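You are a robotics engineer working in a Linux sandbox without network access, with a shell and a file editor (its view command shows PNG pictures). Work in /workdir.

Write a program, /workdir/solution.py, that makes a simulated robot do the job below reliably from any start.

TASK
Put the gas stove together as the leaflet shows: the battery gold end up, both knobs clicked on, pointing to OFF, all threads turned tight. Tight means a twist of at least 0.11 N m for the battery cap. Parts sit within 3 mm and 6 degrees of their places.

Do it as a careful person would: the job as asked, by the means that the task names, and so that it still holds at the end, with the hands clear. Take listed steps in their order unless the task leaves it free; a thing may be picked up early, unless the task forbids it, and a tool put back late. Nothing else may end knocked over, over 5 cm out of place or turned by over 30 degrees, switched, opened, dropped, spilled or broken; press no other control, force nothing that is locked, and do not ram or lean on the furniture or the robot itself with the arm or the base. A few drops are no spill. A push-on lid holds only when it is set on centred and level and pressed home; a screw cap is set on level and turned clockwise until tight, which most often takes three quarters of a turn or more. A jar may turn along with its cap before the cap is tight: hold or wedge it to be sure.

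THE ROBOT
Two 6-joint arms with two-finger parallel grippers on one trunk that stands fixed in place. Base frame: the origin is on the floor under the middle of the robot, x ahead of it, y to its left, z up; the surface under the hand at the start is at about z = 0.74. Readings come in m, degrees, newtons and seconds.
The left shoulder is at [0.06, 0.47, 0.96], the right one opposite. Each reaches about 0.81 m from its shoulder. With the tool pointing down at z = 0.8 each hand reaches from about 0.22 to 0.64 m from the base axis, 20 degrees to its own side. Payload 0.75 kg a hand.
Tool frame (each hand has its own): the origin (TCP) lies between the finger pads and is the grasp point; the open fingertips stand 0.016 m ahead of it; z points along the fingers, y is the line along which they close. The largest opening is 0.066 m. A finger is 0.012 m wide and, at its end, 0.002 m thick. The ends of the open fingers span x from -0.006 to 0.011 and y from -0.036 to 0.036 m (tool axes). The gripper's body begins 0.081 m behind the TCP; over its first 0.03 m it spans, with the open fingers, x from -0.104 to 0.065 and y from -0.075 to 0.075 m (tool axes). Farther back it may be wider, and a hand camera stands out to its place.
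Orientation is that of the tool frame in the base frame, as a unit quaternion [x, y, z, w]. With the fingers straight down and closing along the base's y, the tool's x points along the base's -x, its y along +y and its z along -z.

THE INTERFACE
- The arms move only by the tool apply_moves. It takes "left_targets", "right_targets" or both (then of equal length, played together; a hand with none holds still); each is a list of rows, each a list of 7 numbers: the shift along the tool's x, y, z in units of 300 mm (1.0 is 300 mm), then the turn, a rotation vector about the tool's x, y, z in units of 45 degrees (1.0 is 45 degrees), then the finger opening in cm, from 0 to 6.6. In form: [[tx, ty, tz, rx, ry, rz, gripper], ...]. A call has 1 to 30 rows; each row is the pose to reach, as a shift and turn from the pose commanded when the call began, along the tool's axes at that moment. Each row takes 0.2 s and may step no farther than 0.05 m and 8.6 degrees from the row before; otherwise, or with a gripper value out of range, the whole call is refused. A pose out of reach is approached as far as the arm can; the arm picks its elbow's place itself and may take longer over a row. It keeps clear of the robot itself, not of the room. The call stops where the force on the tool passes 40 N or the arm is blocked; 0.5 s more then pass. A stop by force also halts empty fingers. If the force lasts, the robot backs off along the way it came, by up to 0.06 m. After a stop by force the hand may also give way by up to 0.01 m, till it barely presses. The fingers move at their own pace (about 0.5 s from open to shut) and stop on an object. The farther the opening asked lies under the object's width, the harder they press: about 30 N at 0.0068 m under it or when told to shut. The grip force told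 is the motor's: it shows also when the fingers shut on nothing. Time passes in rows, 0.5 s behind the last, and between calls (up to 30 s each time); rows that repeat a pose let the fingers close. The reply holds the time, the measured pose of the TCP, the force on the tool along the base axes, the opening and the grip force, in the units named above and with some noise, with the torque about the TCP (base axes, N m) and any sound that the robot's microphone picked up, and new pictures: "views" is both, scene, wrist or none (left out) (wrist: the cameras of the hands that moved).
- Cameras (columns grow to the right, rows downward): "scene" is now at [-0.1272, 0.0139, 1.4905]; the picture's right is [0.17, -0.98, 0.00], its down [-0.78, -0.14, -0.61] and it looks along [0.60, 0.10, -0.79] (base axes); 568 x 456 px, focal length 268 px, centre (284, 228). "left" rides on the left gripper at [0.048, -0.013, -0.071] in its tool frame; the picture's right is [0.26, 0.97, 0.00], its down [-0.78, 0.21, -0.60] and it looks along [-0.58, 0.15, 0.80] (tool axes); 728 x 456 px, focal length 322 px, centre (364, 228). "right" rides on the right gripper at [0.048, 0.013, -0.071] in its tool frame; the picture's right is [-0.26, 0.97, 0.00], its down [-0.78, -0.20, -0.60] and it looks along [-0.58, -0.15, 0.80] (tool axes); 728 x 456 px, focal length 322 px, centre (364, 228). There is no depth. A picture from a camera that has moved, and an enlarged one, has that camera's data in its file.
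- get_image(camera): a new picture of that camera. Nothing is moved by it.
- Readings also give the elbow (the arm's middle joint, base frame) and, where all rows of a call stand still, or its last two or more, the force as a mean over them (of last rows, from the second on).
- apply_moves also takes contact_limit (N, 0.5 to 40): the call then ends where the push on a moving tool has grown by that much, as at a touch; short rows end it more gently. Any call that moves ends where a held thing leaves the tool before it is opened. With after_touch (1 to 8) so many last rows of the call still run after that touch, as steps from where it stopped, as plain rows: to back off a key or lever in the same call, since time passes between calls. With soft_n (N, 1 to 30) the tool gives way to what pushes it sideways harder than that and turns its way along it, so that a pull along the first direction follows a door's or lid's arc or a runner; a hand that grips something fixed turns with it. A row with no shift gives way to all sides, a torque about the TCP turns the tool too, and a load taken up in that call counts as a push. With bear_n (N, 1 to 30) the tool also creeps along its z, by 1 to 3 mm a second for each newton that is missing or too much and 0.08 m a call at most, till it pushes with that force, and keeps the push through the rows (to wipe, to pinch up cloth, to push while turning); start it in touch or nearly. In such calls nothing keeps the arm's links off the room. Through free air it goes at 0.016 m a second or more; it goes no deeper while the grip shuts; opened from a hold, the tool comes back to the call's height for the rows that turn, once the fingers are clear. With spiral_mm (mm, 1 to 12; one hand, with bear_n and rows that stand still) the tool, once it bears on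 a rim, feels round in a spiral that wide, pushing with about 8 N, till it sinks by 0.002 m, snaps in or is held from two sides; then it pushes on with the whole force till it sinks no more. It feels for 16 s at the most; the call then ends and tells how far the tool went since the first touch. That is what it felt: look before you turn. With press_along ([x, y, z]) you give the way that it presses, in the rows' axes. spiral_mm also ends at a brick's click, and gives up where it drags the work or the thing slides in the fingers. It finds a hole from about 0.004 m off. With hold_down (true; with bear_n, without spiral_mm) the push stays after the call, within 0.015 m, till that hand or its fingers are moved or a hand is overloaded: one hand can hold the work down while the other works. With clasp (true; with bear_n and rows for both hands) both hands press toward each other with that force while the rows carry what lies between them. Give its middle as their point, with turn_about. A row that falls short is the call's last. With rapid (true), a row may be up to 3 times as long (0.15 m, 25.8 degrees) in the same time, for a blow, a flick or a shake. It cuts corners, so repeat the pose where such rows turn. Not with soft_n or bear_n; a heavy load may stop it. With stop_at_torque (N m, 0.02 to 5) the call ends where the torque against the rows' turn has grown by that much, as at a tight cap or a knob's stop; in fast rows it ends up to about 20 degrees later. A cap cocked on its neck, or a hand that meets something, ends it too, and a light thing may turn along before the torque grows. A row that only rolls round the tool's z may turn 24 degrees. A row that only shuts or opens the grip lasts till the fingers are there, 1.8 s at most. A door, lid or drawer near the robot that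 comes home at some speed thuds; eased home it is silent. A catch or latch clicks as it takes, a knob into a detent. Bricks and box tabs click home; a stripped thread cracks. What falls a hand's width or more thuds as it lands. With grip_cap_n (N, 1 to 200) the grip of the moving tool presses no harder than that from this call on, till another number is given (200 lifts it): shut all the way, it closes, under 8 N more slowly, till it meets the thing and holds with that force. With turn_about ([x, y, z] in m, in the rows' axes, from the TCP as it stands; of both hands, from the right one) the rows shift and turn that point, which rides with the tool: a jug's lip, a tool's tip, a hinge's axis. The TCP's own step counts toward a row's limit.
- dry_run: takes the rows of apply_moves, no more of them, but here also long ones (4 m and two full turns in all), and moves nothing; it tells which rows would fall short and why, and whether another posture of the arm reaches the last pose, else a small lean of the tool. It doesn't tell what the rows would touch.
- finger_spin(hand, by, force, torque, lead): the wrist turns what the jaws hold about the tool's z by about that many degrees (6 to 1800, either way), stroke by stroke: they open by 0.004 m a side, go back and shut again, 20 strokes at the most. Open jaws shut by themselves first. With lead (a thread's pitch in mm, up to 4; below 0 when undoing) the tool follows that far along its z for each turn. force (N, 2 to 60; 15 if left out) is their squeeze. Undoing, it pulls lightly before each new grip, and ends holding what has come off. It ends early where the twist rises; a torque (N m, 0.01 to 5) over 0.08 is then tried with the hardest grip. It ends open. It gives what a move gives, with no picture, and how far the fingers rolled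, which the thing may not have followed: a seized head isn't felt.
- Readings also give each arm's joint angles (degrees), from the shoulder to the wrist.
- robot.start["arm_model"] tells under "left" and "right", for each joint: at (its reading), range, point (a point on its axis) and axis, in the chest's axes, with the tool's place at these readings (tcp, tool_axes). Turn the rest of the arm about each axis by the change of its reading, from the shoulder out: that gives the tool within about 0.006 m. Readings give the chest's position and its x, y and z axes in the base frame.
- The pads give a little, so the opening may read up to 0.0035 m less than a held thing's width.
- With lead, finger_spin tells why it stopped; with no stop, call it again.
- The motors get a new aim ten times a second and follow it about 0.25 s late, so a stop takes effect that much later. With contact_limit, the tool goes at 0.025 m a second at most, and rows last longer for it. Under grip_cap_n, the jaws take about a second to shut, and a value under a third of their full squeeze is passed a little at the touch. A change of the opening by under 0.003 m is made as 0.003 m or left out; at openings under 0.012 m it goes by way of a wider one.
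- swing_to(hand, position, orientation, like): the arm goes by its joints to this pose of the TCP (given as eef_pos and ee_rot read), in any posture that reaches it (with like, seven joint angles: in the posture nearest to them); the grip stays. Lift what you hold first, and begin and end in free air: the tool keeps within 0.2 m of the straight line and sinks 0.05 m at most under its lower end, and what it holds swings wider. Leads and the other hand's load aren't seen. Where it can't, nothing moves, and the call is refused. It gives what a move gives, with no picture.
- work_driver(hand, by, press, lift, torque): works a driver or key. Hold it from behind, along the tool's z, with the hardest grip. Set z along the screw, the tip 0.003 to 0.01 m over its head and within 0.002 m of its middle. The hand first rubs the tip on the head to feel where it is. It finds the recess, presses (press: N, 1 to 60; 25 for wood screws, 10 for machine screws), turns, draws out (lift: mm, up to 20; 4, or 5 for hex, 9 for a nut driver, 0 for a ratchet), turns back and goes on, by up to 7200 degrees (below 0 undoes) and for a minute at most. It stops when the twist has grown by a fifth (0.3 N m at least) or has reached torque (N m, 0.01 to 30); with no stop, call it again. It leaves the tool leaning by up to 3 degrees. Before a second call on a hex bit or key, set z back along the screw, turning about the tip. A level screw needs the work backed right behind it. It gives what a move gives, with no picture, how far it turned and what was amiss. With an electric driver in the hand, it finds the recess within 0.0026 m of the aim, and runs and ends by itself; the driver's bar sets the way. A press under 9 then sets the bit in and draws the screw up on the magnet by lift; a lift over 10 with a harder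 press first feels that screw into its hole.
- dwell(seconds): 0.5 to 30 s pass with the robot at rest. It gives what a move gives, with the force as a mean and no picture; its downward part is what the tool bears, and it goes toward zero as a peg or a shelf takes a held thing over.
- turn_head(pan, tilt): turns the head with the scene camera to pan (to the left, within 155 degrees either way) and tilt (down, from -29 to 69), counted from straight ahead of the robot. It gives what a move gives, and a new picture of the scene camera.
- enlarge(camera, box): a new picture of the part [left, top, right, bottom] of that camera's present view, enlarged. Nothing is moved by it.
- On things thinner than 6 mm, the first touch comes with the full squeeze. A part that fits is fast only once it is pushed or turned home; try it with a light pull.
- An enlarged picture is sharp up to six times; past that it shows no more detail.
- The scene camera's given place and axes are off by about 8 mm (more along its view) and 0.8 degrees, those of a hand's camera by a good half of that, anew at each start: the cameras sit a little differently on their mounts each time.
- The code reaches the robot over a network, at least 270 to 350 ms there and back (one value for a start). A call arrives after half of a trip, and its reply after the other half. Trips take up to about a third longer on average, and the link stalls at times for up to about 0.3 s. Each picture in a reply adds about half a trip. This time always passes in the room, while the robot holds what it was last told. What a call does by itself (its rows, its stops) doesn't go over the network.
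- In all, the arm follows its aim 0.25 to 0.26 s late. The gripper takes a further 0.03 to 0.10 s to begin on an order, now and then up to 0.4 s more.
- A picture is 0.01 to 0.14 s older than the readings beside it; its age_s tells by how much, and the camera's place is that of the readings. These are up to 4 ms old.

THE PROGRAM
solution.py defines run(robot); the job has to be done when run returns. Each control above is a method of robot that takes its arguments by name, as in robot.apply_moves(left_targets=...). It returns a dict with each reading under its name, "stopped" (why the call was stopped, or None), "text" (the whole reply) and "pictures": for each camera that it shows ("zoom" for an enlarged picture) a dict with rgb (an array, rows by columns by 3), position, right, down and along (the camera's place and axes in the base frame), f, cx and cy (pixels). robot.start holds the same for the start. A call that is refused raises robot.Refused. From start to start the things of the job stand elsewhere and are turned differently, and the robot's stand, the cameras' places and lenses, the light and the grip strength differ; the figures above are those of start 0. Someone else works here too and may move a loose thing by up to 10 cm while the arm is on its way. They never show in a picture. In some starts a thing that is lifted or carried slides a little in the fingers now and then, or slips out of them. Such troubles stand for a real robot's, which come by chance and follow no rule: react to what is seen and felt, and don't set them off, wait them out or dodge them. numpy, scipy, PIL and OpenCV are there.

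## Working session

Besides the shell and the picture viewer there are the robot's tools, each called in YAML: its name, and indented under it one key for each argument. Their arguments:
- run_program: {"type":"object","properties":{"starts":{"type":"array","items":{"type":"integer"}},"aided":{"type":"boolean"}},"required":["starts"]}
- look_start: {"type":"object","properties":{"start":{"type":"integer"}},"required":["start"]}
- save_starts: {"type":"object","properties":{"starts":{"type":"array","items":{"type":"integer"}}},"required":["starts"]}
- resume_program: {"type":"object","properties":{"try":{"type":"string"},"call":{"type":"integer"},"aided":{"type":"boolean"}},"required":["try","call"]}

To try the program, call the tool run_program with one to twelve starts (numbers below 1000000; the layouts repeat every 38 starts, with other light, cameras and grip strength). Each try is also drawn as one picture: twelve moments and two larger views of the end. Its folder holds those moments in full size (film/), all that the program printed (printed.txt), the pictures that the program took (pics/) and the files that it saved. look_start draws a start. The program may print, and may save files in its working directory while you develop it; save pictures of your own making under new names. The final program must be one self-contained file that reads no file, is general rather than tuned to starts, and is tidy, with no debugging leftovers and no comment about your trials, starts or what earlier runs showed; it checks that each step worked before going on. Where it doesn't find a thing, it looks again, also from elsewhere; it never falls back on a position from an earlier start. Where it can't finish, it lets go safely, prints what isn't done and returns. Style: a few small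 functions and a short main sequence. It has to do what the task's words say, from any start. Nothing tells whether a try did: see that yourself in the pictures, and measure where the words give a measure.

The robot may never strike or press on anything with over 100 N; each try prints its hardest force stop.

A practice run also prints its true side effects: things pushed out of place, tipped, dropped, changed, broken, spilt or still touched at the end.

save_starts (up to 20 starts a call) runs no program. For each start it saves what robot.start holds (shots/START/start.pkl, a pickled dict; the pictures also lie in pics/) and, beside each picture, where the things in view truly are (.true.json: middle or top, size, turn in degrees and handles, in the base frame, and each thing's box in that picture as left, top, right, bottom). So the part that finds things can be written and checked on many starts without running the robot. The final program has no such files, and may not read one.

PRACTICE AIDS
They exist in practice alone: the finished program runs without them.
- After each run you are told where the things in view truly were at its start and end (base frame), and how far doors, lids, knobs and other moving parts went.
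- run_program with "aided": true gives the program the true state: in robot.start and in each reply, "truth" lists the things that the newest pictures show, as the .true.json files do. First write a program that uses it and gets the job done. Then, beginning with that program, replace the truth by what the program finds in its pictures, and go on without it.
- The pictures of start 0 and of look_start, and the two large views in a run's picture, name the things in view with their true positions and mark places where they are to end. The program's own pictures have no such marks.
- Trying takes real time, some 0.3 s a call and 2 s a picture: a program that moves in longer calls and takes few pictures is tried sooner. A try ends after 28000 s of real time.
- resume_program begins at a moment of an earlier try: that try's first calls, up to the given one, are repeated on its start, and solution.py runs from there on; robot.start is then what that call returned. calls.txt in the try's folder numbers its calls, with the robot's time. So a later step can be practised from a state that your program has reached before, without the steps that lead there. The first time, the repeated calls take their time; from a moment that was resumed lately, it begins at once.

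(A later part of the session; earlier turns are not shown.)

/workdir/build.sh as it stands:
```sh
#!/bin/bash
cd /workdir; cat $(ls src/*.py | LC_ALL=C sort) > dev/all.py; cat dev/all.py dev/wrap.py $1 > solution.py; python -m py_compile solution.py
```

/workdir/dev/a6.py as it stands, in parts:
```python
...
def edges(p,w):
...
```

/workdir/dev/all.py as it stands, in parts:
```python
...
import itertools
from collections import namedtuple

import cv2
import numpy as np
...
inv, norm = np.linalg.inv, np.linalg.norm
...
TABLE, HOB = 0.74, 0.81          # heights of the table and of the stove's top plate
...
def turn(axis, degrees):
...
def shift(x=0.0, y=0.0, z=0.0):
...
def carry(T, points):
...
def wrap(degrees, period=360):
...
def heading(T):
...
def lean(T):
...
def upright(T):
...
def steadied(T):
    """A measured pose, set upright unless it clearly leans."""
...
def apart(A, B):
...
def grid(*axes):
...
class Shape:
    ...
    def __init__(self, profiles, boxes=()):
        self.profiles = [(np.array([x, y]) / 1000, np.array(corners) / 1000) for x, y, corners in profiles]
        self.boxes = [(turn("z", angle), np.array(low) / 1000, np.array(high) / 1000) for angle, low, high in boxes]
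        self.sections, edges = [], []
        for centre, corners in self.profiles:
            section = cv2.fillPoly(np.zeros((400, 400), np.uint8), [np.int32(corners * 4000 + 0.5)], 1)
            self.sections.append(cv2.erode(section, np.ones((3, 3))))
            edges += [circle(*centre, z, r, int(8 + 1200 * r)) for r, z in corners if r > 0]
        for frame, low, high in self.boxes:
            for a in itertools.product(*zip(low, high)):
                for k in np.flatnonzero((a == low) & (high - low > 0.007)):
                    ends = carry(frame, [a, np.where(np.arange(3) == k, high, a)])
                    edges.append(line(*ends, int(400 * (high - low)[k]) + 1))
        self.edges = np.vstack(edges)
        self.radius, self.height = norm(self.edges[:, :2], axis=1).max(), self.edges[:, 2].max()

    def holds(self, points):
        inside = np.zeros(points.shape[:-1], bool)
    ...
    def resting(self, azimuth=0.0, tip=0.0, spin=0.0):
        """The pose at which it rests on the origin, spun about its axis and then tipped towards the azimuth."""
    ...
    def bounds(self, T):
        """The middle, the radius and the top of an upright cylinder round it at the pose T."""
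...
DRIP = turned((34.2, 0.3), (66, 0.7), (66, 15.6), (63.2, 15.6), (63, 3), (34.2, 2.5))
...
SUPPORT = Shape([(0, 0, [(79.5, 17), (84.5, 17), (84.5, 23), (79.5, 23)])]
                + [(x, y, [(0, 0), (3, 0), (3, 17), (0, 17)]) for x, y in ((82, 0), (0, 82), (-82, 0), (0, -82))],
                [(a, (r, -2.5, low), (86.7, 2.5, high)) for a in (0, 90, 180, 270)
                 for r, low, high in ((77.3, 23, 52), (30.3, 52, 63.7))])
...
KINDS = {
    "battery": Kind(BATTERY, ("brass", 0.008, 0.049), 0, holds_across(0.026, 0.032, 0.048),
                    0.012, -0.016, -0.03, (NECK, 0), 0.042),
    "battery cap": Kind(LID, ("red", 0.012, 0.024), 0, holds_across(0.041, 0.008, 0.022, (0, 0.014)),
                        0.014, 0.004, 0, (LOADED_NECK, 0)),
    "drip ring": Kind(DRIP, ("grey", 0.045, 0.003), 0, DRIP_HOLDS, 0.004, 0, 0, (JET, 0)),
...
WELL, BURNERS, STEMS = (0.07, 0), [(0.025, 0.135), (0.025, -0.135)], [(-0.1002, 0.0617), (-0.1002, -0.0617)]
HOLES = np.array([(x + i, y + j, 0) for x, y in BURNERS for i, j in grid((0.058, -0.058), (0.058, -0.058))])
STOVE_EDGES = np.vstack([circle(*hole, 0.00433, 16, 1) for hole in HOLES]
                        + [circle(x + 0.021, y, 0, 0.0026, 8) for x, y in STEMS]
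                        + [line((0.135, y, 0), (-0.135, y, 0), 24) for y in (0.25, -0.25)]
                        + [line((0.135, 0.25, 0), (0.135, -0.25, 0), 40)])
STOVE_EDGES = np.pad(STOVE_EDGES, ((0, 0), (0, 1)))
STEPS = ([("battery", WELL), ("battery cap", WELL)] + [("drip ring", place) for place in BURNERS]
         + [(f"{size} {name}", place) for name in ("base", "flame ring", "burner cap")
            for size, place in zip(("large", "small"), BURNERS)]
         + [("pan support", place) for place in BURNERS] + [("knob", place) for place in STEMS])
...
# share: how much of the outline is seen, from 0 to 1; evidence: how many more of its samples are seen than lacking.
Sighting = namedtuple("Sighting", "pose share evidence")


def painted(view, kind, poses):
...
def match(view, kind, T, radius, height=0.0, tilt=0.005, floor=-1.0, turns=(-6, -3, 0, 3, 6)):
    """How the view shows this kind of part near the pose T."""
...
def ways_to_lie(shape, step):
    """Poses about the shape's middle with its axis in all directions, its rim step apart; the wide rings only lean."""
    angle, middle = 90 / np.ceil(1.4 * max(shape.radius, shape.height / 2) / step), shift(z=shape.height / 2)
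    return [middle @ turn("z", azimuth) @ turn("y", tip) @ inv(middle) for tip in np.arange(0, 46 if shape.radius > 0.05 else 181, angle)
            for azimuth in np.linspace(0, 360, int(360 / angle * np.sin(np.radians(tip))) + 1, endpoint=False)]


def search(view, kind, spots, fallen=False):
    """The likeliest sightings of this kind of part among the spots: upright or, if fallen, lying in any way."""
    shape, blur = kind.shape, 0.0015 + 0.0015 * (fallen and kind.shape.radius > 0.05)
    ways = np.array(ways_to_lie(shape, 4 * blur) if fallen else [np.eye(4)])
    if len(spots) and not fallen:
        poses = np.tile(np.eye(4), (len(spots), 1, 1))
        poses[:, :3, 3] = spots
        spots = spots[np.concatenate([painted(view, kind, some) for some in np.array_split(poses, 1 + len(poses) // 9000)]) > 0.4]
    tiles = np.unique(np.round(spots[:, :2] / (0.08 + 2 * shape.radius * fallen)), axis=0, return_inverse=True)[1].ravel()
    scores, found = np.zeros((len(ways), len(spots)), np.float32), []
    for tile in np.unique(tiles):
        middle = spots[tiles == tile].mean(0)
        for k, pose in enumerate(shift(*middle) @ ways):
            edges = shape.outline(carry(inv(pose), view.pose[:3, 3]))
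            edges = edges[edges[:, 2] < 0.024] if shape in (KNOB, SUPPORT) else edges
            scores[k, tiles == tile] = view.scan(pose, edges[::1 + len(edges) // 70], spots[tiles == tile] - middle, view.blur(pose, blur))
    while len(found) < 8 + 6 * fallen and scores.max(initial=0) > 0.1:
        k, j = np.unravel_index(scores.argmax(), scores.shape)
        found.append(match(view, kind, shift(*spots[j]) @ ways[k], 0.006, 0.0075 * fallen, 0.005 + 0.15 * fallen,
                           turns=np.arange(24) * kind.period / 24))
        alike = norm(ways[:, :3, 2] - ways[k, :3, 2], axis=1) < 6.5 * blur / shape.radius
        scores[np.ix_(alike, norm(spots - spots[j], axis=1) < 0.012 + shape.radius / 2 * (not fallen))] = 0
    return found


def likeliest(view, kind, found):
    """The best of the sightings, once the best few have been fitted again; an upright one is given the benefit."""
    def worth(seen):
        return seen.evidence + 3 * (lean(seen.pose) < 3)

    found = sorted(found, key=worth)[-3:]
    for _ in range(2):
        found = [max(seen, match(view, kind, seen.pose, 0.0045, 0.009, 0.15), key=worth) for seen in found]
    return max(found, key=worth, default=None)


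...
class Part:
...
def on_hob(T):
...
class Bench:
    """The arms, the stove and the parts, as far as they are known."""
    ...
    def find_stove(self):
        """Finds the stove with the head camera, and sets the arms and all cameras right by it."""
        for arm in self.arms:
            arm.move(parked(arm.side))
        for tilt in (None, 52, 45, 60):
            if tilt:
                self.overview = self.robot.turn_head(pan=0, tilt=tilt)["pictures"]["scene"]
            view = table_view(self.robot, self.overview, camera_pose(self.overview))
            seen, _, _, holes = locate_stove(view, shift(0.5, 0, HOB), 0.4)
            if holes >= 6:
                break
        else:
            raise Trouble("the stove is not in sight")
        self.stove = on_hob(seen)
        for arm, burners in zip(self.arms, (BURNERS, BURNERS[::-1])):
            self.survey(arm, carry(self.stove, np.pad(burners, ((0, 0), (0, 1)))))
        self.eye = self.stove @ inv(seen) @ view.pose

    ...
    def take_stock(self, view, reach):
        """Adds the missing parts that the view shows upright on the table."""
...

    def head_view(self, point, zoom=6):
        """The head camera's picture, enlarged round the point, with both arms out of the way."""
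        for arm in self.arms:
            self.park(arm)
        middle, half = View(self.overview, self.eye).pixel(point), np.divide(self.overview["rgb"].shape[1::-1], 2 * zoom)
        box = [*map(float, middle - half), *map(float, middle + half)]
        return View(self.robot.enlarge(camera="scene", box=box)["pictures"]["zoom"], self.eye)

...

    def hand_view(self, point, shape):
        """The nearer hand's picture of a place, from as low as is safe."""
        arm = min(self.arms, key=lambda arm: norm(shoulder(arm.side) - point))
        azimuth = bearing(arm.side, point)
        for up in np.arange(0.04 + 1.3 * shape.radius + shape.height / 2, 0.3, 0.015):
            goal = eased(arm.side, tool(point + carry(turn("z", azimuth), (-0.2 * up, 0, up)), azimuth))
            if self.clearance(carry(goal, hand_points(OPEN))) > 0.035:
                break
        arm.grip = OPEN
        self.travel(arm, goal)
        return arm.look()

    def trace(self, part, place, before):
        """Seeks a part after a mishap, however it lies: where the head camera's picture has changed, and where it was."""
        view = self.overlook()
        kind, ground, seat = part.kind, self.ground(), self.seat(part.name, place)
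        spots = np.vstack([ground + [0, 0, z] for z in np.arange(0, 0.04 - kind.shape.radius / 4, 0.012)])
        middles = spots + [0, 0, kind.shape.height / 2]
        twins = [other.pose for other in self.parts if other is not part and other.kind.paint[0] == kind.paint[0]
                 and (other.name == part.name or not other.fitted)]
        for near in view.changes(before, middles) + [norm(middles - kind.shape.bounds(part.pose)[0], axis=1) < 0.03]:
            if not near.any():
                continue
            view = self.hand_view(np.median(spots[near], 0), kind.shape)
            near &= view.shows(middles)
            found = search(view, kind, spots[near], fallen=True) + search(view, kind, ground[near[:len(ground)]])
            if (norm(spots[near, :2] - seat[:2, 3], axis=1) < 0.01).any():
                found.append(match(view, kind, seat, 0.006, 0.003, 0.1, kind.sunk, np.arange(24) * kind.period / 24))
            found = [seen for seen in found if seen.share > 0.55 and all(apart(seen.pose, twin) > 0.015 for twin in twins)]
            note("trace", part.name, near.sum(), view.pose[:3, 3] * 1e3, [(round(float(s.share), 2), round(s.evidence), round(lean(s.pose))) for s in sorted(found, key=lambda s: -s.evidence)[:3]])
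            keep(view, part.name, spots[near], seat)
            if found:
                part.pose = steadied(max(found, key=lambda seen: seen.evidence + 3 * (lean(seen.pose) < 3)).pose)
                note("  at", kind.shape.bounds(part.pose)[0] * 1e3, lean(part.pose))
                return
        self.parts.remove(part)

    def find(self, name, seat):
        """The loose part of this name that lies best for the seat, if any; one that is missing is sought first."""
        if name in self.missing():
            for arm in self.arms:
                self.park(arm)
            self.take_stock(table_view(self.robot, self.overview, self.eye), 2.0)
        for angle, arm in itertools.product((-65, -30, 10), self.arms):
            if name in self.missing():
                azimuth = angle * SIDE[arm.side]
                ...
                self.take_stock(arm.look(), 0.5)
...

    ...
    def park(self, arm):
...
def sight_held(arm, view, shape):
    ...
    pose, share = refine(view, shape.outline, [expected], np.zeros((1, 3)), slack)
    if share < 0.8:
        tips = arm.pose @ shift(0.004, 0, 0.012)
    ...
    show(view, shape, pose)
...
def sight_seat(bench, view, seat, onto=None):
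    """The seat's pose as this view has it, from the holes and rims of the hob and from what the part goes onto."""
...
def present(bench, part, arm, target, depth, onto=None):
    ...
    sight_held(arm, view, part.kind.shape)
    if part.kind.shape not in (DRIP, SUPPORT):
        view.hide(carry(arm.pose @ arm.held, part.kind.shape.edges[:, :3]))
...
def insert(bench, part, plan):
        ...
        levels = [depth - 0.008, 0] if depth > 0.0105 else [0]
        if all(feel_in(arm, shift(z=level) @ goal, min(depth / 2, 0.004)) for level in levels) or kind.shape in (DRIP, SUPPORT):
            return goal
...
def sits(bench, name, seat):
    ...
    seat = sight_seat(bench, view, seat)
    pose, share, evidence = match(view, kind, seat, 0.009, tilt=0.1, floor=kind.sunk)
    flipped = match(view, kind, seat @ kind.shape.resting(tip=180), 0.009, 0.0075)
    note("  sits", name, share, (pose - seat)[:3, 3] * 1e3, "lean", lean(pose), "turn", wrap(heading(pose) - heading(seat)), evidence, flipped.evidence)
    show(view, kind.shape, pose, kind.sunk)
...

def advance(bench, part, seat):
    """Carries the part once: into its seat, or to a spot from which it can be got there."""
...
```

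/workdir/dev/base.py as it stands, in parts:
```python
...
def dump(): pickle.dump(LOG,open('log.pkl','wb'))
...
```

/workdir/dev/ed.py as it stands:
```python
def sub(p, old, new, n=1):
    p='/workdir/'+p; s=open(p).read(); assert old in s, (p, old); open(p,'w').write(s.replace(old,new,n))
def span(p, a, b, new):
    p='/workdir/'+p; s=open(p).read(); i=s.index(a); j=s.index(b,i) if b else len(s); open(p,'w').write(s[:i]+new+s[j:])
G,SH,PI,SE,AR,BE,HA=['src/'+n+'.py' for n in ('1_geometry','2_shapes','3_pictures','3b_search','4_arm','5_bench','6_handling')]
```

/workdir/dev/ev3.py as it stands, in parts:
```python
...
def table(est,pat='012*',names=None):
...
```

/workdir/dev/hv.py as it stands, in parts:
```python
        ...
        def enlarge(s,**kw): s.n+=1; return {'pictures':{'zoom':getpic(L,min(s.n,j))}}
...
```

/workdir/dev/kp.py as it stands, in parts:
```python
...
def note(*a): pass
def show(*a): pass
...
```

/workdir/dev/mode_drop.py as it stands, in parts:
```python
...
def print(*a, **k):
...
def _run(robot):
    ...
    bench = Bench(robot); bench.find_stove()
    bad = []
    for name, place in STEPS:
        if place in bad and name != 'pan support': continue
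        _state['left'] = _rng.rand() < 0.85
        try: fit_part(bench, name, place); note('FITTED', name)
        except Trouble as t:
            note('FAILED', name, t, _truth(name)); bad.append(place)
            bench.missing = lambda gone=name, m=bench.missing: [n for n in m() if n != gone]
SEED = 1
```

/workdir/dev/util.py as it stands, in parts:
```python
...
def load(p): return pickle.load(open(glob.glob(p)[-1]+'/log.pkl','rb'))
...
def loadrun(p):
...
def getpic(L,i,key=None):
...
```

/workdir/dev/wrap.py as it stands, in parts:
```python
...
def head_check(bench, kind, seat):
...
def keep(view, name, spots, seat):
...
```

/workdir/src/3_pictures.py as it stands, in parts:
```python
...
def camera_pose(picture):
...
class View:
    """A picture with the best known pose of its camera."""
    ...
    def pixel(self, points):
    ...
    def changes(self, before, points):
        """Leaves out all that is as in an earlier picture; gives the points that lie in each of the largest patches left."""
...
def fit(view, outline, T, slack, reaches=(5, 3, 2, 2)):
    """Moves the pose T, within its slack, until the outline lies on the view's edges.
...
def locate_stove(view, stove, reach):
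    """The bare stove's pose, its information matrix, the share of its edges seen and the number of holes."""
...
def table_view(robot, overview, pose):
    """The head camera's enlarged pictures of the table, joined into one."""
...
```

```bash
cd /workdir && export OMP_NUM_THREADS=1 && python - <<'E'
exec(open('/workdir/dev/ed.py').read())
span(SE,"def likeliest(",None,'''def likeliest(kind, found, view, *others):
    """The best of a view's sightings, in a list, after more fitting; other views count too, and so does being upright."""
    def weighed(seen):
        more = sum(match(other, kind, seen.pose, 0.003, turns=[0]).evidence for other in others)
        return seen._replace(evidence=seen.evidence + more + 3 * (lean(seen.pose) < 3))

    found = [weighed(seen) for seen in found if seen.share > 0.3]
    for _ in range(2):
        found += [weighed(match(view, kind, seen.pose, 0.0045, 0.009, 0.15)) for seen in sorted(found, key=evidence)[-3:]]
    return sorted(found, key=evidence)[-1:]


''')
sub(SE,'''Sighting = namedtuple("Sighting", "pose share evidence")
''','''Sighting = namedtuple("Sighting", "pose share evidence")
evidence = attrgetter("evidence")
''')
sub(G,"from collections import namedtuple\n","from collections import namedtuple\nfrom operator import attrgetter\n")
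span(BE,"    def head_view(","    def hand_view(",'''    def head_view(self, point=None):
        """The head camera's enlarged picture of the point, or of the whole table, with both arms out of the way."""
        for arm in self.arms:
            self.park(arm)
        if point is None:
            return table_view(self.robot, self.overview, self.eye)
        u, v = View(self.overview, self.eye).pixel(point)
        return View(self.robot.enlarge(camera="scene", box=[u - 47, v - 38, u + 47, v + 38])["pictures"]["zoom"], self.eye)

    def overlook(self):
        """The picture of the whole table. If it shows that the stove has been pushed, the stove is followed."""
        view = self.head_view()
        stove, _, share = fit(view, lambda eye: STOVE_EDGES, self.stove, [0.005, 0.005, 0, 0, 0, 0.02], (10, 6, 3, 2, 2))
        note("stove", share, (stove - self.stove)[:3, 3] * 1e3, heading(stove) - heading(self.stove))
        if share > 0.4 and norm(carry(stove - self.stove, HOLES), axis=1).max() > 0.0012:
            for part in self.parts:
                part.pose = stove @ inv(self.stove) @ part.pose if part.fitted else part.pose
            self.stove = on_hob(stove)
        return view

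''')
span(BE,"    def trace(","    def find(",'''    def trace(self, part, place, before):
        """Seeks a part after a mishap, however it lies: where the table looks changed since before, and where it was."""
        head = self.overlook()
        kind, shape, ground, seat = part.kind, part.kind.shape, self.ground(), self.seat(part.name, place)
        spots = np.vstack([ground + [0, 0, z] for z in np.arange(min(shape.radius - shape.height / 2, 0), 0.04, 0.012)])
        spots = spots[spots[:, 2] < HOB + 0.04 - shape.radius / 4][::1 + shape.wide]
        leads = [seen for near in head.changes(before, spots + [0, 0, shape.height / 2])
                 for seen in likeliest(kind, search(head, kind, spots[near], fallen=True), head)]
        note("leads", [(shape.bounds(s.pose)[0] * 1e3, round(lean(s.pose)), round(float(s.share), 2), round(s.evidence)) for s in leads])
        twins = [other.pose for other in self.parts if other is not part and other.kind.paint[0] == kind.paint[0]
                 and (other.name == part.name or not other.fitted)]
        found = list(leads)
        for pose in [seen.pose for seen in leads] + [part.pose]:
            middle = shape.bounds(pose)[0]
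            view = self.hand_view(middle - [0, 0, shape.height / 2], shape)
            close = (search(view, kind, spots[norm(spots[:, :2] - middle[:2], axis=1) < 0.035], fallen=True)
                     + search(view, kind, ground[norm(ground[:, :2] - middle[:2], axis=1) < 0.035])
                     + [match(view, kind, pose, 0.006, 0.0075, 0.15)])
            if apart(pose, seat) < 0.035:
                close.append(match(view, kind, seat, 0.006, 0.003, 0.1, kind.sunk, np.arange(24) * kind.period / 24))
            found += likeliest(kind, [seen for seen in close if all(apart(seen.pose, twin) > 0.015 for twin in twins)], view, head)
            note("trace", part.name, middle * 1e3, [(shape.bounds(s.pose)[0] * 1e3, round(lean(s.pose)), round(float(s.share), 2), round(s.evidence)) for s in found[len(leads):][-1:]])
            keep(view, part.name, spots[norm(spots[:, :2] - middle[:2], axis=1) < 0.035], seat)
        found = [seen for seen in found if seen.share > 0.55]
        if found:
            part.pose = steadied(max(found, key=evidence).pose)
            note("  at", shape.bounds(part.pose)[0] * 1e3, lean(part.pose))
        else:
            self.parts.remove(part)

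''')
sub(BE,'''            for arm in self.arms:
                self.park(arm)
            self.take_stock(table_view(self.robot, self.overview, self.eye), 2.0)''','''            self.take_stock(self.head_view(), 2.0)''')
sub(SH,"self.radius, self.height = norm(self.edges[:, :2], axis=1).max(), self.edges[:, 2].max()\n","self.radius, self.height = norm(self.edges[:, :2], axis=1).max(), self.edges[:, 2].max()\n        self.wide = bool(self.radius > 0.05)\n")
sub(SE,"46 if shape.radius > 0.05 else 181","46 if shape.wide else 181")
sub(SE,"(fallen and kind.shape.radius > 0.05)","(fallen and kind.shape.wide)")
sub(HA,"pose, share, evidence = match(view, kind, seat, 0.009, tilt=0.1, floor=kind.sunk)","seen = match(view, kind, seat, 0.009, tilt=0.1, floor=kind.sunk)")
span(HA,'''    note("  sits"''',"def advance(",'''    note("  sits", name, seen.share, (seen.pose - seat)[:3, 3] * 1e3, "lean", lean(seen.pose), "turn", wrap(heading(seen.pose) - heading(seat)), seen.evidence, flipped.evidence)
    show(view, kind.shape, seen.pose, kind.sunk)
    head_check(bench, kind, seat)
    return (seen.share > 0.6 and seen.evidence + 5 > flipped.evidence and apart(seen.pose, seat) < 0.003
            and np.radians(lean(seen.pose)) * kind.shape.radius < 0.0016 and abs(wrap(heading(seen.pose) - heading(seat))) < 6)


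''')
sub(HA,"if share < 0.8:","if share < 0.8:")
s=open(HA).read().replace("part.kind.shape not in (DRIP, SUPPORT)","not part.kind.shape.wide").replace("kind.shape in (DRIP, SUPPORT)","kind.shape.wide"); open(HA,'w').write(s)
E
grep -n "evidence" src/*.py | grep -v "\.evidence" ; grep -h -A1 " sits " runs/017*/notes.txt | grep -v "^--" | paste - - | sed 's/  */ /g' | python -c "
import sys,re,collections,numpy as np
R=collections.defaultdict(list)
for l in sys.stdin:
    m=re.search(r'sits ([a-z ]+) ([\d.]+) \[([^\]]*)\] lean (\S+) turn (\S+) (\S+) (\S+)\s.*TRUE \[([^\]]*)\] (\d+)',l)
    if not m: continue
    t=np.array(m[8].split(),float); ok=np.hypot(*t[:2])<3 and abs(t[2])<1.2 and int(m[9])<2
    v=[float(m[2]),np.hypot(*np.array(m[3].split(),float)[:2]),float(m[4]),abs(float(m[5])),float(m[6])-float(m[7])]
    if ok: R[m[1]].append(v)
    else: print('BAD',m[1],np.round(v,2),t,m[9])
for k,v in R.items(): v=np.array(v); print(k,len(v),'share min',v[:,0].min(),'off',v[:,1].max().round(1),'lean',v[:,2].max(),'turn',v[:,3].max().round(1),'flip',v[:,4].min().round())
"
```

```text
src/3b_search.py:3:# share: how much of the outline is seen, from 0 to 1; evidence: how many more of its samples are seen than lacking.
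src/3b_search.py:4:Sighting = namedtuple("Sighting", "pose share evidence")
src/3b_search.py:5:evidence = attrgetter("evidence")
src/3b_search.py:88:        found += [weighed(match(view, kind, seen.pose, 0.0045, 0.009, 0.15)) for seen in sorted(found, key=evidence)[-3:]]
src/3b_search.py:89:    return sorted(found, key=evidence)[-1:]
src/5_bench.py:167:            part.pose = steadied(max(found, key=evidence).pose)
BAD pan support [  0.6   13.31   0.59   5.4  290.68] [4.31 2.9  7.17] 0
BAD pan support [ 0.21 12.14  1.09  0.19 90.61] [ 5.97  2.17 14.14] 8
BAD drip ring [  0.55  11.21   0.26   0.   -23.81] [10.93 -4.02  3.12] 3
BAD pan support [ 0.03 13.93  0.6   0.4  28.32] [ 24.88 -18.89  18.08] 9
battery 6 share min 0.92 off 2.1 lean 1.29 turn 0.0 flip 29.0
battery cap 6 share min 0.87 off 0.5 lean 0.46 turn 0.0 flip 7.0
drip ring 12 share min 0.82 off 1.4 lean 0.65 turn 0.0 flip 106.0
large base 6 share min 0.72 off 0.7 lean 1.2 turn 0.0 flip 47.0
large flame ring 6 share min 0.87 off 1.5 lean 0.43 turn 0.0 flip 31.0
large burner cap 6 share min 0.93 off 2.4 lean 0.39 turn 0.0 flip 7.0
pan support 4 share min 0.8 off 2.2 lean 0.14 turn 0.5 flip 481.0
knob 11 share min 0.78 off 1.4 lean 2.15 turn 3.1 flip 34.0
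small base 4 share min 0.7 off 1.2 lean 1.39 turn 0.0 flip 34.0
small flame ring 4 share min 0.87 off 1.7 lean 0.37 turn 0.0 flip 23.0
small burner cap 4 share min 0.75 off 2.7 lean 5.11 turn 0.0 flip 4.0
```

```bash
cd /workdir && export OMP_NUM_THREADS=1 && ./build.sh && cat > dev/st.py <<'E'
# harvest the head's seat pictures with truth
exec(open('/workdir/dev/kp.py').read())
import re
out=[]
for d in sorted(glob.glob('/workdir/runs/01[1-9]*')+glob.glob('/workdir/runs/02*')):
    L=loadrun(d); notes=open(d+'/notes.txt').read().split('\n')
    c=[t for t in L[0][2].get('truth',[]) if t['name']=='gas stove']
    if not c or d[-11:] in ('011_start82','016_start92'): continue
    c=c[0]['centre']; stove=shift(c[0],c[1]+.011,HOB)
    E=[i for i in range(12) if i<len(L) and L[i][0]=='enlarge']
    if not E or len(L)<50: continue
    class R:
        i=E[0]-1
        def enlarge(s,**k): s.i+=1; return dict(pictures=dict(zoom=getpic(L,s.i)))
    ov=getpic(L,0,'scene')
    try: v=table_view(R(),ov,camera_pose(ov))
    except Exception as e: print(d,e); continue
    eye=stove@inv(locate_stove(v,stove,.05)[0])@v.pose
    for l in notes:
        m=re.match(r'\[(\d+)\]\s+sits ([a-z ]+) ',l)
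        if not m or L[int(m[1])][0]!='enlarge': continue
        i,name=int(m[1]),m[2]; p=L[i][2]['pictures']['zoom']; kind=KINDS[name]
        mid=np.array(eye[:3,:3]@[(284-p['cx'])/p['f'],(228-p['cy'])/p['f'],1]); mid=eye[:3,3]+mid*(HOB+kind.seat-eye[2,3])/mid[2]
        seat=min((stove@shift(*pl,kind.seat)@turn('z',45*(kind.shape is SUPPORT)) for n,pl in STEPS if n==name),key=lambda T:norm(T[:3,3]-mid))
        tr=[t for t in L[i][2]['truth'] if t['name'].split()[-1]==name.split()[-1] and t['name'].split()[0] in (name.split()[0],'igniter','stove')]
        pl=seat[:3,3]+[0,0,kind.shape.height/2]; t=min(tr,key=lambda t:norm(t['centre']-pl),default=None)
        out.append(dict(run=d.split('/')[-1],call=i,name=name,pic=p,eye=eye,stove=stove,seat=seat,off=None if t is None else (t['centre']-pl)*1e3,tilt=t and t['tilt'],yaw=t and t['yaw']))
pickle.dump(out,open('/workdir/dev/st.pkl','wb')); print(len(out))
E
python dev/st.py; cat > /tmp/a.py <<'E'
exec(open('/workdir/dev/kp.py').read())
import collections
def pv(p,eye): p=dict(p); p['rgb']=np.ascontiguousarray(cv2.imread(p['file'])[...,::-1]); return View(p,eye)
C=[c for c in pickle.load(open('/workdir/dev/st.pkl','rb')) if 'burner cap' in c['name']]
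for c in C[int(sys.argv[1])::2]:
    b=Bench.__new__(Bench); b.stove=c['stove']; kind=KINDS[c['name']]; v=pv(c['pic'],c['eye']); seat=sight_seat(b,v,c['seat'])
    s=match(v,kind,seat,.009,tilt=.1,floor=kind.sunk); fl=match(v,kind,seat@kind.shape.resting(tip=180),.009,.0075)
    sp=seat[:3,3]+grid(np.arange(-.009,.01,.003),np.arange(-.009,.01,.003),[.004])
    F=search(v,kind,sp,True); a=max([f for f in F if 9<lean(f.pose)<60],key=evidence,default=s)
    ok=c['off'] is not None and np.hypot(*c['off'][:2])<3 and abs(c['off'][2])<1.2 and c['tilt']<2
    print('ok ' if ok else 'BAD',c['name'][:5],c['run'],c['call'],c['tilt'],'sh %.2f off %.1f lean %.1f ev %.0f flip %.0f tilted %.0f'%(s.share,apart(s.pose,seat)*1e3,lean(s.pose),s.evidence,fl.evidence,a.evidence),flush=True)
E
(python /tmp/a.py 0 & python /tmp/a.py 1; wait) | sort
```

```text
322
BAD large 012_start84 414 180 sh 1.00 off 2.2 lean 1.0 ev 14 flip 46 tilted 3
BAD small 016_start95 401 17 sh 0.75 off 3.2 lean 0.7 ev -0 flip -13 tilted -5
ok  large 011_start77 607 0 sh 0.97 off 1.9 lean 0.1 ev 20 flip 10 tilted 8
ok  large 011_start78 464 0 sh 0.95 off 2.2 lean 0.3 ev 22 flip 11 tilted -5
ok  large 012_start85 498 0 sh 0.96 off 1.4 lean 0.1 ev 19 flip 10 tilted 15
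ok  large 012_start86 457 0 sh 0.99 off 0.6 lean 0.1 ev 21 flip 12 tilted 1
ok  large 012_start87 358 0 sh 0.93 off 0.4 lean 0.1 ev 20 flip 11 tilted 6
ok  large 012_start88 455 0 sh 1.00 off 0.2 lean 0.1 ev 19 flip 12 tilted 10
ok  large 012_start89 460 0 sh 0.96 off 0.4 lean 0.4 ev 20 flip 10 tilted 12
ok  large 012_start90 427 0 sh 0.99 off 1.7 lean 0.3 ev 23 flip 12 tilted 14
ok  large 014_start0 701 0 sh 0.95 off 1.9 lean 0.1 ev 19 flip 11 tilted 4
ok  large 014_start4 563 0 sh 1.00 off 1.2 lean 0.2 ev 19 flip 12 tilted 5
ok  large 014_start6 727 0 sh 0.96 off 1.2 lean 0.2 ev 24 flip 12 tilted 18
ok  large 014_start8 669 0 sh 0.98 off 1.7 lean 0.2 ev 21 flip 9 tilted 0
ok  large 016_start93 629 0 sh 0.99 off 1.7 lean 0.1 ev 23 flip 9 tilted 15
ok  large 016_start94 585 0 sh 0.94 off 1.3 lean 0.2 ev 22 flip 9 tilted 16
ok  large 016_start95 380 0 sh 0.97 off 1.1 lean 0.2 ev 25 flip 10 tilted 3
ok  large 017_start0 644 0 sh 0.94 off 0.6 lean 0.1 ev 20 flip 10 tilted 12
ok  large 017_start11 602 0 sh 0.97 off 2.2 lean 0.4 ev 24 flip 11 tilted 17
ok  large 017_start13 630 0 sh 1.00 off 1.8 lean 0.2 ev 26 flip 13 tilted 4
ok  large 017_start4 658 0 sh 1.00 off 2.4 lean 0.0 ev 21 flip 11 tilted 1
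ok  large 017_start6 595 0 sh 0.94 off 1.7 lean 0.2 ev 20 flip 12 tilted 15
ok  large 017_start8 603 0 sh 1.00 off 0.8 lean 0.4 ev 23 flip 12 tilted 5
ok  small 011_start77 779 0 sh 0.93 off 1.0 lean 1.1 ev 18 flip 12 tilted 5
ok  small 011_start78 680 0 sh 0.91 off 1.3 lean 1.0 ev 18 flip 13 tilted -8
ok  small 012_start84 433 0 sh 0.95 off 0.3 lean 0.6 ev 20 flip 10 tilted -4
ok  small 012_start85 538 0 sh 0.96 off 1.4 lean 0.7 ev 18 flip 11 tilted 8
ok  small 012_start86 495 0 sh 0.92 off 2.3 lean 2.1 ev 19 flip 10 tilted 2
ok  small 012_start87 446 0 sh 0.89 off 0.5 lean 1.4 ev 17 flip 10 tilted 7
ok  small 012_start88 476 0 sh 0.81 off 0.2 lean 1.0 ev 13 flip 5 tilted 9
ok  small 012_start89 481 0 sh 0.92 off 1.8 lean 1.3 ev 17 flip 7 tilted -9
ok  small 012_start90 469 0 sh 0.96 off 1.3 lean 1.2 ev 15 flip 9 tilted 7
ok  small 014_start0 747 0 sh 0.90 off 0.9 lean 0.7 ev 16 flip 10 tilted 2
ok  small 014_start4 625 0 sh 0.91 off 2.7 lean 0.6 ev 17 flip 11 tilted -2
ok  small 014_start6 771 0 sh 0.87 off 1.2 lean 0.6 ev 16 flip 8 tilted 7
ok  small 016_start93 673 0 sh 0.75 off 2.4 lean 1.0 ev 12 flip 2 tilted 6
ok  small 016_start94 628 0 sh 0.93 off 2.6 lean 1.1 ev 18 flip 8 tilted -4
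ok  small 016_start95 429 0 sh 0.80 off 2.5 lean 1.3 ev 16 flip 7 tilted 5
ok  small 017_start11 650 0 sh 0.76 off 1.7 lean 0.6 ev 15 flip 8 tilted 6
ok  small 017_start13 715 0 sh 0.86 off 0.2 lean 1.2 ev 15 flip 6 tilted -6
ok  small 017_start4 707 0 sh 0.95 off 2.3 lean 0.4 ev 17 flip 9 tilted 1
ok  small 017_start8 631 0 sh 0.70 off 0.3 lean 0.4 ev 10 flip 7 tilted 6
```

```bash
cd /workdir && export OMP_NUM_THREADS=1 && python - <<'E'
exec(open('/workdir/dev/ed.py').read())
sub(HA,"seen.evidence + 5 > flipped.evidence and","seen.evidence > max(flipped.evidence - 5, 5) and")
sub('dev/mode_drop.py',"_state['left'] = _rng.rand() < 0.85","_state['left'] = 2 if name == 'pan support' else _rng.rand() < 0.7")
sub('dev/mode_drop.py',"if place in bad and name != 'pan support': continue","if place in bad or name == 'pan support' and gone: continue")
sub('dev/mode_drop.py',"    bad = []\n","    bad, gone = [], False\n")
sub('dev/mode_drop.py',"bad.append(place)\n","bad.append(place); gone = name == 'pan support'\n")
sub('dev/mode_drop.py',"SEED = 1","SEED = 2")
E
./build.sh dev/mode_drop.py && cat > /tmp/t.py <<'E'
# smoke test of trace with stored pictures
exec(open('/workdir/dev/kp.py').read())
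def note(*a): print(*a)
def keep(*a): pass
def pv(p,eye): p=dict(p); p['rgb']=np.ascontiguousarray(cv2.imread(p['file'])[...,::-1]); return View(p,eye)
for c in [c for c in pickle.load(open('/workdir/dev/hz.pkl','rb')) if (c['run'],c['call']) in (('start8',75),('start11',671))]:
    b=Bench.__new__(Bench); b.stove=c['stove']; p=Part(c['name'],shift(.3,.2,TABLE)); b.parts=[p]
    b.head_view=lambda: pv(c['zoom'],c['eye']); b.hand_view=lambda *a: pv(c['zoom'],c['eye'])
    b.trace(p,WELL,pv(c['before'],c['eye'])); print(c['true'])
E
time python /tmp/t.py
```

```text
stove 0.8213698288490032 [-0.24 -0.01  0.  ] 0.0017627358920832845
leads [(array([496.89, 219.48, 844.24]), 1, 0.76, 177)]
trace pan support [496.89 219.48 844.24] [(array([499.09, 220.3 , 841.97]), 1, 0.76, 348)]
trace pan support [300.   200.   771.85] [(array([499.09, 220.3 , 841.97]), 1, 0.76, 348)]
  at [498.82 220.22 841.97] 0.0
{'name': 'pan support', 'centre': [0.497, 0.22, 0.844], 'size': [0.169, 0.169, 0.064], 'yaw': 96.0, 'tilt': 1, 'foot_top_z': [0.809, 0.878]}
stove 0.945965602480132 [-0.16 -0.04  0.  ] -0.005777123904254642
leads [(array([466.19,  18.82, 832.51]), 137, 0.94, 36)]
trace battery [466.19  18.82 832.51] [(array([453.51,  18.11, 845.07]), 140, 0.93, 70)]
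trace battery [300. 200. 765.] [(array([453.51,  18.11, 845.07]), 140, 0.93, 70)]
  at [453.51  18.11 845.07] 139.69093999416404
{'name': 'igniter battery', 'centre': [0.482, 0.032, 0.823], 'size': [0.026, 0.026, 0.05], 'yaw': -30.0, 'tilt': 90, 'foot_top_z': [0.809, 0.837]}
real	1m35.682s
user	1m36.255s
sys	0m0.688s
```

run_program:
  starts: [0,4,6,8,11,13,15,20]
  aided: true

```text
start 0: the program ran to its end; ended at 2454 s after 1141 calls; force stops 0; side effects: none; picture: runs/018_start0/film.png
truly, at the start (base frame, m): drip ring middle [0.429, -0.276, 0.748], turned 104.0 degrees; large burner base middle [0.228, -0.258, 0.752], turned 91.0 degrees; large flame ring middle [0.506, -0.423, 0.749], turned -97.0 degrees; large burner cap middle [0.299, -0.307, 0.748], turned 85.0 degrees; pan support middle [0.663, -0.337, 0.772], turned -168.0 degrees; drip ring middle [0.492, 0.488, 0.748], turned -159.0 degrees; small burner base middle [0.252, 0.455, 0.752], turned 163.0 degrees; small flame ring middle [0.306, 0.579, 0.749], turned -170.0 degrees; small burner cap middle [0.352, 0.404, 0.748], turned -57.0 degrees; pan support middle [0.735, 0.396, 0.772], turned -114.0 degrees; igniter battery middle [0.264, 0.379, 0.765], turned 71.0 degrees; stove knob middle [0.291, 0.193, 0.754], turned -68.0 degrees; stove knob middle [0.256, 0.079, 0.754], turned 26.0 degrees; battery cap middle [0.253, -0.047, 0.752], turned 34.0 degrees; gas stove middle [0.465, 0.089, 0.785], turned -90.0 degrees
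truly, at the end (base frame, m): drip ring middle [0.569, -0.267, 0.748], turned -117.0 degrees; large burner base middle [0.49, 0.235, 0.826], turned -137.0 degrees; large flame ring middle [0.49, 0.235, 0.84], turned -1.0 degrees; large burner cap middle [0.491, 0.236, 0.85], turned 80.0 degrees; pan support middle [0.489, 0.237, 0.835], turned 0.0 degrees; drip ring middle [0.489, 0.235, 0.818], turned -163.0 degrees; small burner base middle [0.252, 0.455, 0.752], turned 163.0 degrees; small flame ring middle [0.306, 0.579, 0.749], turned -170.0 degrees; small burner cap middle [0.352, 0.404, 0.748], turned -57.0 degrees; pan support middle [0.507, 0.579, 0.772], turned 100.0 degrees; stove knob middle [0.294, 0.192, 0.753], turned 166.0 degrees; stove knob middle [0.365, 0.039, 0.824], turned -89.0 degrees; battery cap middle [0.535, 0.1, 0.822], turned 126.0 degrees

start 4: the program ran to its end; ended at 1784 s after 894 calls; force stops 0; side effects: gs ring1 on the floor; picture: runs/018_start4/film.png
truly, at the start (base frame, m): drip ring middle [0.445, -0.328, 0.748], turned -101.0 degrees; large burner base middle [0.428, -0.5, 0.752], turned -99.0 degrees; large flame ring middle [0.287, -0.32, 0.749], turned 120.0 degrees; large burner cap middle [0.328, -0.087, 0.748], turned 60.0 degrees; pan support middle [0.656, -0.378, 0.772], turned 5.0 degrees; drip ring middle [0.473, 0.444, 0.748], turned -123.0 degrees; small burner base middle [0.324, 0.378, 0.752], turned 12.0 degrees; small flame ring middle [0.297, 0.487, 0.749], turned 7.0 degrees; small burner cap middle [0.328, 0.194, 0.748], turned 15.0 degrees; pan support middle [0.71, 0.41, 0.772], turned 96.0 degrees; igniter battery middle [0.276, 0.144, 0.765], turned 104.0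 degrees; stove knob middle [0.301, 0.001, 0.754], turned 123.0 degrees; stove knob middle [0.328, 0.098, 0.754], turned -100.0 degrees; battery cap middle [0.29, -0.188, 0.752], turned 23.0 degrees; gas stove middle [0.515, 0.039, 0.785], turned -90.0 degrees
truly, at the end (base frame, m): drip ring middle [0.54, -0.086, 0.818], turned -22.0 degrees; large burner base middle [0.54, 0.184, 0.826], turned -27.0 degrees; large flame ring middle [0.54, 0.184, 0.84], turned -124.0 degrees; large burner cap middle [0.54, 0.184, 0.85], turned 76.0 degrees; pan support middle [0.656, -0.378, 0.772], turned 5.0 degrees; drip ring middle [0.539, 0.185, 0.818], turned -98.0 degrees; small burner base middle [0.54, -0.085, 0.826], turned 73.0 degrees; small burner cap middle [0.323, 0.195, 0.748], turned 24.0 degrees; pan support middle [0.541, 0.185, 0.835], turned 90.0 degrees; igniter battery middle [0.358, 0.189, 0.753], turned 158.0 degrees; stove knob middle [0.415, -0.011, 0.824], turned -89.0 degrees; stove knob middle [0.415, 0.111, 0.824], turned -89.0 degrees; battery cap middle [0.29, -0.188, 0.752], turned 23.0 degrees

start 6: the program ran to its end; ended at 3243 s after 1459 calls; force stops 12, the hardest at 45 N; side effects: none; picture: runs/018_start6/film.png
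truly, at the start (base frame, m): drip ring middle [0.485, -0.479, 0.748], turned -79.0 degrees; large burner base middle [0.375, -0.332, 0.752], turned 83.0 degrees; large flame ring middle [0.341, -0.51, 0.749], turned 176.0 degrees; large burner cap middle [0.468, -0.314, 0.748], turned 96.0 degrees; pan support middle [0.723, -0.428, 0.772], turned 4.0 degrees; drip ring middle [0.46, 0.479, 0.748], turned 1.0 degrees; small burner base middle [0.593, 0.31, 0.752], turned -10.0 degrees; small flame ring middle [0.602, 0.502, 0.749], turned 160.0 degrees; small burner cap middle [0.396, 0.344, 0.748], turned 179.0 degrees; pan support middle [0.771, 0.444, 0.772], turned -81.0 degrees; igniter battery middle [0.389, 0.154, 0.765], turned -57.0 degrees; stove knob middle [0.371, 0.01, 0.754], turned 176.0 degrees; stove knob middle [0.325, -0.083, 0.754], turned 159.0 degrees; battery cap middle [0.378, -0.217, 0.752], turned 94.0 degrees; gas stove middle [0.565, -0.011, 0.785], turned -90.0 degrees
truly, at the end (base frame, m): drip ring middle [0.569, -0.126, 0.818], turned -52.0 degrees; large burner base middle [0.576, 0.143, 0.826], turned 70.0 degrees; large flame ring middle [0.576, 0.144, 0.84], turned -35.0 degrees; large burner cap middle [0.576, 0.143, 0.85], turned 92.0 degrees; pan support middle [0.64, -0.453, 0.772], turned -24.0 degrees; drip ring middle [0.577, 0.142, 0.818], turned -60.0 degrees; small burner base middle [0.569, -0.126, 0.826], turned -33.0 degrees; small flame ring middle [0.569, -0.126, 0.84], turned 90.0 degrees; small burner cap middle [0.568, -0.125, 0.85], turned 133.0 degrees; pan support middle [0.574, 0.142, 0.835], turned 178.0 degrees; stove knob middle [0.446, -0.05, 0.824], turned -97.0 degrees; stove knob middle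 [0.325, -0.083, 0.754], turned 159.0 degrees; battery cap middle [0.617, 0.007, 0.822], turned 148.0 degrees

start 8: the program ran to its end; ended at 1680 s after 789 calls; force stops 0; side effects: none; picture: runs/018_start8/film.png
truly, at the start (base frame, m): drip ring middle [0.372, -0.476, 0.748], turned -104.0 degrees; large burner base middle [0.27, -0.177, 0.752], turned -103.0 degrees; large flame ring middle [0.305, -0.314, 0.749], turned 173.0 degrees; large burner cap middle [0.267, -0.064, 0.748], turned 91.0 degrees; pan support middle [0.668, -0.391, 0.772], turned -5.0 degrees; drip ring middle [0.495, 0.504, 0.748], turned 155.0 degrees; small burner base middle [0.374, 0.358, 0.752], turned 19.0 degrees; small flame ring middle [0.264, 0.454, 0.749], turned 172.0 degrees; small burner cap middle [0.246, 0.113, 0.748], turned -141.0 degrees; pan support middle [0.765, 0.39, 0.772], turned -131.0 degrees; igniter battery middle [0.258, 0.178, 0.765], turned -94.0 degrees; stove knob middle [0.218, 0.023, 0.754], turned -95.0 degrees; stove knob middle [0.286, 0.034, 0.754], turned 84.0 degrees; battery cap middle [0.497, -0.34, 0.752], turned -151.0 degrees; gas stove middle [0.465, 0.039, 0.785], turned -90.0 degrees
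truly, at the end (base frame, m): drip ring middle [0.49, -0.084, 0.818], turned -32.0 degrees; large burner base middle [0.49, 0.184, 0.826], turned -37.0 degrees; large flame ring middle [0.49, 0.183, 0.84], turned -97.0 degrees; large burner cap middle [0.491, 0.183, 0.85], turned 82.0 degrees; pan support middle [0.49, -0.086, 0.835], turned 90.0 degrees; drip ring middle [0.491, 0.184, 0.818], turned -141.0 degrees; small burner base middle [0.49, -0.084, 0.826], turned 46.0 degrees; small flame ring middle [0.49, -0.084, 0.84], turned -145.0 degrees; small burner cap middle [0.49, -0.083, 0.85], turned 144.0 degrees; pan support middle [0.491, 0.185, 0.835], turned 180.0 degrees; stove knob middle [0.365, -0.011, 0.824], turned -91.0 degrees; stove knob middle [0.365, 0.111, 0.824], turned -91.0 degrees; battery cap middle [0.535, 0.05, 0.822], turned -178.0 degrees

start 11: the program ran to its end; ended at 1985 s after 974 calls; force stops 0; side effects: none; picture: runs/018_start11/film.png
truly, at the start (base frame, m): drip ring middle [0.427, -0.372, 0.748], turned -71.0 degrees; large burner base middle [0.262, -0.246, 0.752], turned -170.0 degrees; large flame ring middle [0.267, -0.343, 0.749], turned -60.0 degrees; large burner cap middle [0.241, -0.167, 0.748], turned -95.0 degrees; pan support middle [0.669, -0.385, 0.772], turned -135.0 degrees; drip ring middle [0.479, 0.482, 0.748], turned -30.0 degrees; small burner base middle [0.293, 0.4, 0.752], turned -65.0 degrees; small flame ring middle [0.283, 0.532, 0.749], turned -65.0 degrees; small burner cap middle [0.244, 0.149, 0.748], turned 0.0 degrees; pan support middle [0.718, 0.531, 0.772], turned 162.0 degrees; igniter battery middle [0.353, 0.355, 0.765], turned -92.0 degrees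; stove knob middle [0.262, -0.014, 0.754], turned -48.0 degrees; stove knob middle [0.266, 0.072, 0.754], turned 89.0 degrees; battery cap middle [0.256, -0.094, 0.752], turned -132.0 degrees; gas stove middle [0.465, 0.039, 0.785], turned -90.0 degrees; stove leaflet middle [0.779, 0.065, 0.873], turned -77.0 degrees
truly, at the end (base frame, m): drip ring middle [0.488, -0.085, 0.818], turned -42.0 degrees; large burner base middle [0.49, 0.184, 0.826], turned -24.0 degrees; large flame ring middle [0.317, -0.1, 0.774], turned -103.0 degrees; large burner cap middle [0.227, -0.153, 0.748], turned -133.0 degrees; pan support middle [0.489, -0.085, 0.835], turned -89.0 degrees; drip ring middle [0.491, 0.185, 0.818], turned -67.0 degrees; small burner base middle [0.491, -0.085, 0.826], turned -85.0 degrees; small flame ring middle [0.491, -0.085, 0.84], turned 157.0 degrees; small burner cap middle [0.492, -0.085, 0.85], turned -2.0 degrees; pan support middle [0.718, 0.531, 0.772], turned 162.0 degrees; stove knob middle [0.365, -0.011, 0.824], turned -89.0 degrees; stove knob middle [0.365, 0.111, 0.824], turned -90.0 degrees; battery cap middle [0.535, 0.05, 0.822], turned -85.0 degrees

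start 13: the program ran to its end; ended at 2065 s after 981 calls; force stops 0; side effects: none; picture: runs/018_start13/film.png
truly, at the start (base frame, m): drip ring middle [0.468, -0.373, 0.748], turned -82.0 degrees; large burner base middle [0.463, -0.516, 0.752], turned -58.0 degrees; large flame ring middle [0.319, -0.367, 0.749], turned 167.0 degrees; large burner cap middle [0.299, -0.196, 0.748], turned -36.0 degrees; pan support middle [0.724, -0.415, 0.772], turned -96.0 degrees; drip ring middle [0.456, 0.369, 0.748], turned -157.0 degrees; small burner base middle [0.325, 0.313, 0.752], turned 67.0 degrees; small flame ring middle [0.624, 0.32, 0.749], turned -36.0 degrees; small burner cap middle [0.333, 0.175, 0.748], turned 152.0 degrees; pan support middle [0.782, 0.31, 0.772], turned -170.0 degrees; igniter battery middle [0.333, 0.117, 0.765], turned 174.0 degrees; stove knob middle [0.311, -0.048, 0.754], turned 156.0 degrees; stove knob middle [0.336, 0.028, 0.754], turned 15.0 degrees; battery cap middle [0.293, -0.121, 0.752], turned -83.0 degrees; gas stove middle [0.515, -0.011, 0.785], turned -90.0 degrees
truly, at the end (base frame, m): drip ring middle [0.539, -0.136, 0.818], turned -64.0 degrees; large burner base middle [0.541, 0.134, 0.826], turned 11.0 degrees; large flame ring middle [0.54, 0.134, 0.84], turned -55.0 degrees; large burner cap middle [0.539, 0.134, 0.85], turned 13.0 degrees; pan support middle [0.54, -0.134, 0.835], turned 0.0 degrees; drip ring middle [0.539, 0.134, 0.818], turned -178.0 degrees; small burner base middle [0.539, -0.135, 0.826], turned -35.0 degrees; small flame ring middle [0.54, -0.135, 0.84], turned -62.0 degrees; small burner cap middle [0.54, -0.135, 0.85], turned 142.0 degrees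; pan support middle [0.541, 0.136, 0.835], turned 90.0 degrees; igniter battery middle [0.347, 0.134, 0.753], turned 102.0 degrees; stove knob middle [0.415, -0.061, 0.824], turned -91.0 degrees; stove knob middle [0.415, 0.061, 0.824], turned -92.0 degrees; battery cap middle [0.293, -0.121, 0.752], turned -83.0 degrees

start 15: the program ran to its end; ended at 2168 s after 1036 calls; force stops 0; side effects: none; picture: runs/018_start15/film.png
truly, at the start (base frame, m): drip ring middle [0.556, -0.371, 0.748], turned -174.0 degrees; large burner base middle [0.369, -0.506, 0.752], turned -76.0 degrees; large flame ring middle [0.372, -0.353, 0.749], turned -91.0 degrees; large burner cap middle [0.386, -0.195, 0.748], turned -19.0 degrees; pan support middle [0.742, -0.336, 0.772], turned 10.0 degrees; drip ring middle [0.489, 0.458, 0.748], turned 84.0 degrees; small burner base middle [0.368, 0.392, 0.752], turned -146.0 degrees; small flame ring middle [0.403, 0.604, 0.749], turned 62.0 degrees; small burner cap middle [0.38, 0.269, 0.748], turned -16.0 degrees; pan support middle [0.705, 0.509, 0.772], turned -137.0 degrees; igniter battery middle [0.329, 0.044, 0.765], turned 171.0 degrees; stove knob middle [0.386, 0.048, 0.754], turned 147.0 degrees; stove knob middle [0.358, 0.157, 0.754], turned 156.0 degrees; battery cap middle [0.363, -0.037, 0.752], turned -6.0 degrees; gas stove middle [0.565, 0.039, 0.785], turned -90.0 degrees
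truly, at the end (base frame, m): drip ring middle [0.589, -0.086, 0.818], turned -148.0 degrees; large burner base middle [0.59, 0.184, 0.826], turned -74.0 degrees; large flame ring middle [0.591, 0.184, 0.84], turned -11.0 degrees; large burner cap middle [0.59, 0.184, 0.85], turned 27.0 degrees; pan support middle [0.592, -0.086, 0.835], turned 0.0 degrees; drip ring middle [0.59, 0.184, 0.818], turned 42.0 degrees; small burner base middle [0.59, -0.084, 0.826], turned 107.0 degrees; small flame ring middle [0.589, -0.084, 0.84], turned 4.0 degrees; small burner cap middle [0.588, -0.083, 0.85], turned 62.0 degrees; pan support middle [0.589, 0.184, 0.835], turned 180.0 degrees; stove knob middle [0.465, -0.012, 0.824], turned -90.0 degrees; stove knob middle [0.465, 0.111, 0.824], turned -91.0 degrees; battery cap middle [0.635, 0.05, 0.822], turned 0.0 degrees

start 20: the program ran to its end; ended at 1908 s after 926 calls; force stops 0; side effects: gs knob0 on the floor; picture: runs/018_start20/film.png
truly, at the start (base frame, m): drip ring middle [0.471, -0.344, 0.748], turned 26.0 degrees; large burner base middle [0.26, -0.178, 0.752], turned -4.0 degrees; large flame ring middle [0.483, -0.187, 0.749], turned 133.0 degrees; large burner cap middle [0.287, -0.058, 0.748], turned -101.0 degrees; pan support middle [0.693, -0.237, 0.772], turned 95.0 degrees; drip ring middle [0.425, 0.552, 0.748], turned -116.0 degrees; small burner base middle [0.261, 0.409, 0.752], turned -85.0 degrees; small flame ring middle [0.266, 0.588, 0.749], turned -26.0 degrees; small burner cap middle [0.275, 0.313, 0.748], turned -61.0 degrees; pan support middle [0.782, 0.49, 0.772], turned -52.0 degrees; igniter battery middle [0.262, 0.239, 0.765], turned 57.0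 degrees; stove knob middle [0.26, 0.086, 0.754], turned -25.0 degrees; stove knob middle [0.282, 0.17, 0.754], turned -116.0 degrees; battery cap middle [0.253, 0.016, 0.752], turned -97.0 degrees; gas stove middle [0.465, 0.139, 0.785], turned -90.0 degrees
truly, at the end (base frame, m): drip ring middle [0.49, 0.015, 0.818], turned 129.0 degrees; large burner base middle [0.49, 0.285, 0.826], turned 77.0 degrees; large flame ring middle [0.491, 0.286, 0.84], turned -114.0 degrees; large burner cap middle [0.491, 0.286, 0.85], turned -118.0 degrees; pan support middle [0.491, 0.015, 0.835], turned 90.0 degrees; drip ring middle [0.491, 0.285, 0.818], turned -154.0 degrees; small burner base middle [0.491, 0.014, 0.826], turned -46.0 degrees; small flame ring middle [0.49, 0.013, 0.84], turned -48.0 degrees; small burner cap middle [0.489, 0.014, 0.85], turned 57.0 degrees; pan support middle [0.491, 0.283, 0.835], turned -90.0 degrees; igniter battery middle [0.309, 0.211, 0.753], turned 31.0 degrees; stove knob middle [0.365, 0.211, 0.824], turned -90.0 degrees; battery cap middle [0.252, 0.008, 0.752], turned -97.0 degrees; puttu barrel middle [0.455, -0.79, 0.808], turned -90.0 degrees; puttu barrel middle [0.37, -0.83, 0.808], turned -90.0 degrees; puttu barrel middle [0.54, -0.83, 0.808], turned -90.0 degrees
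```

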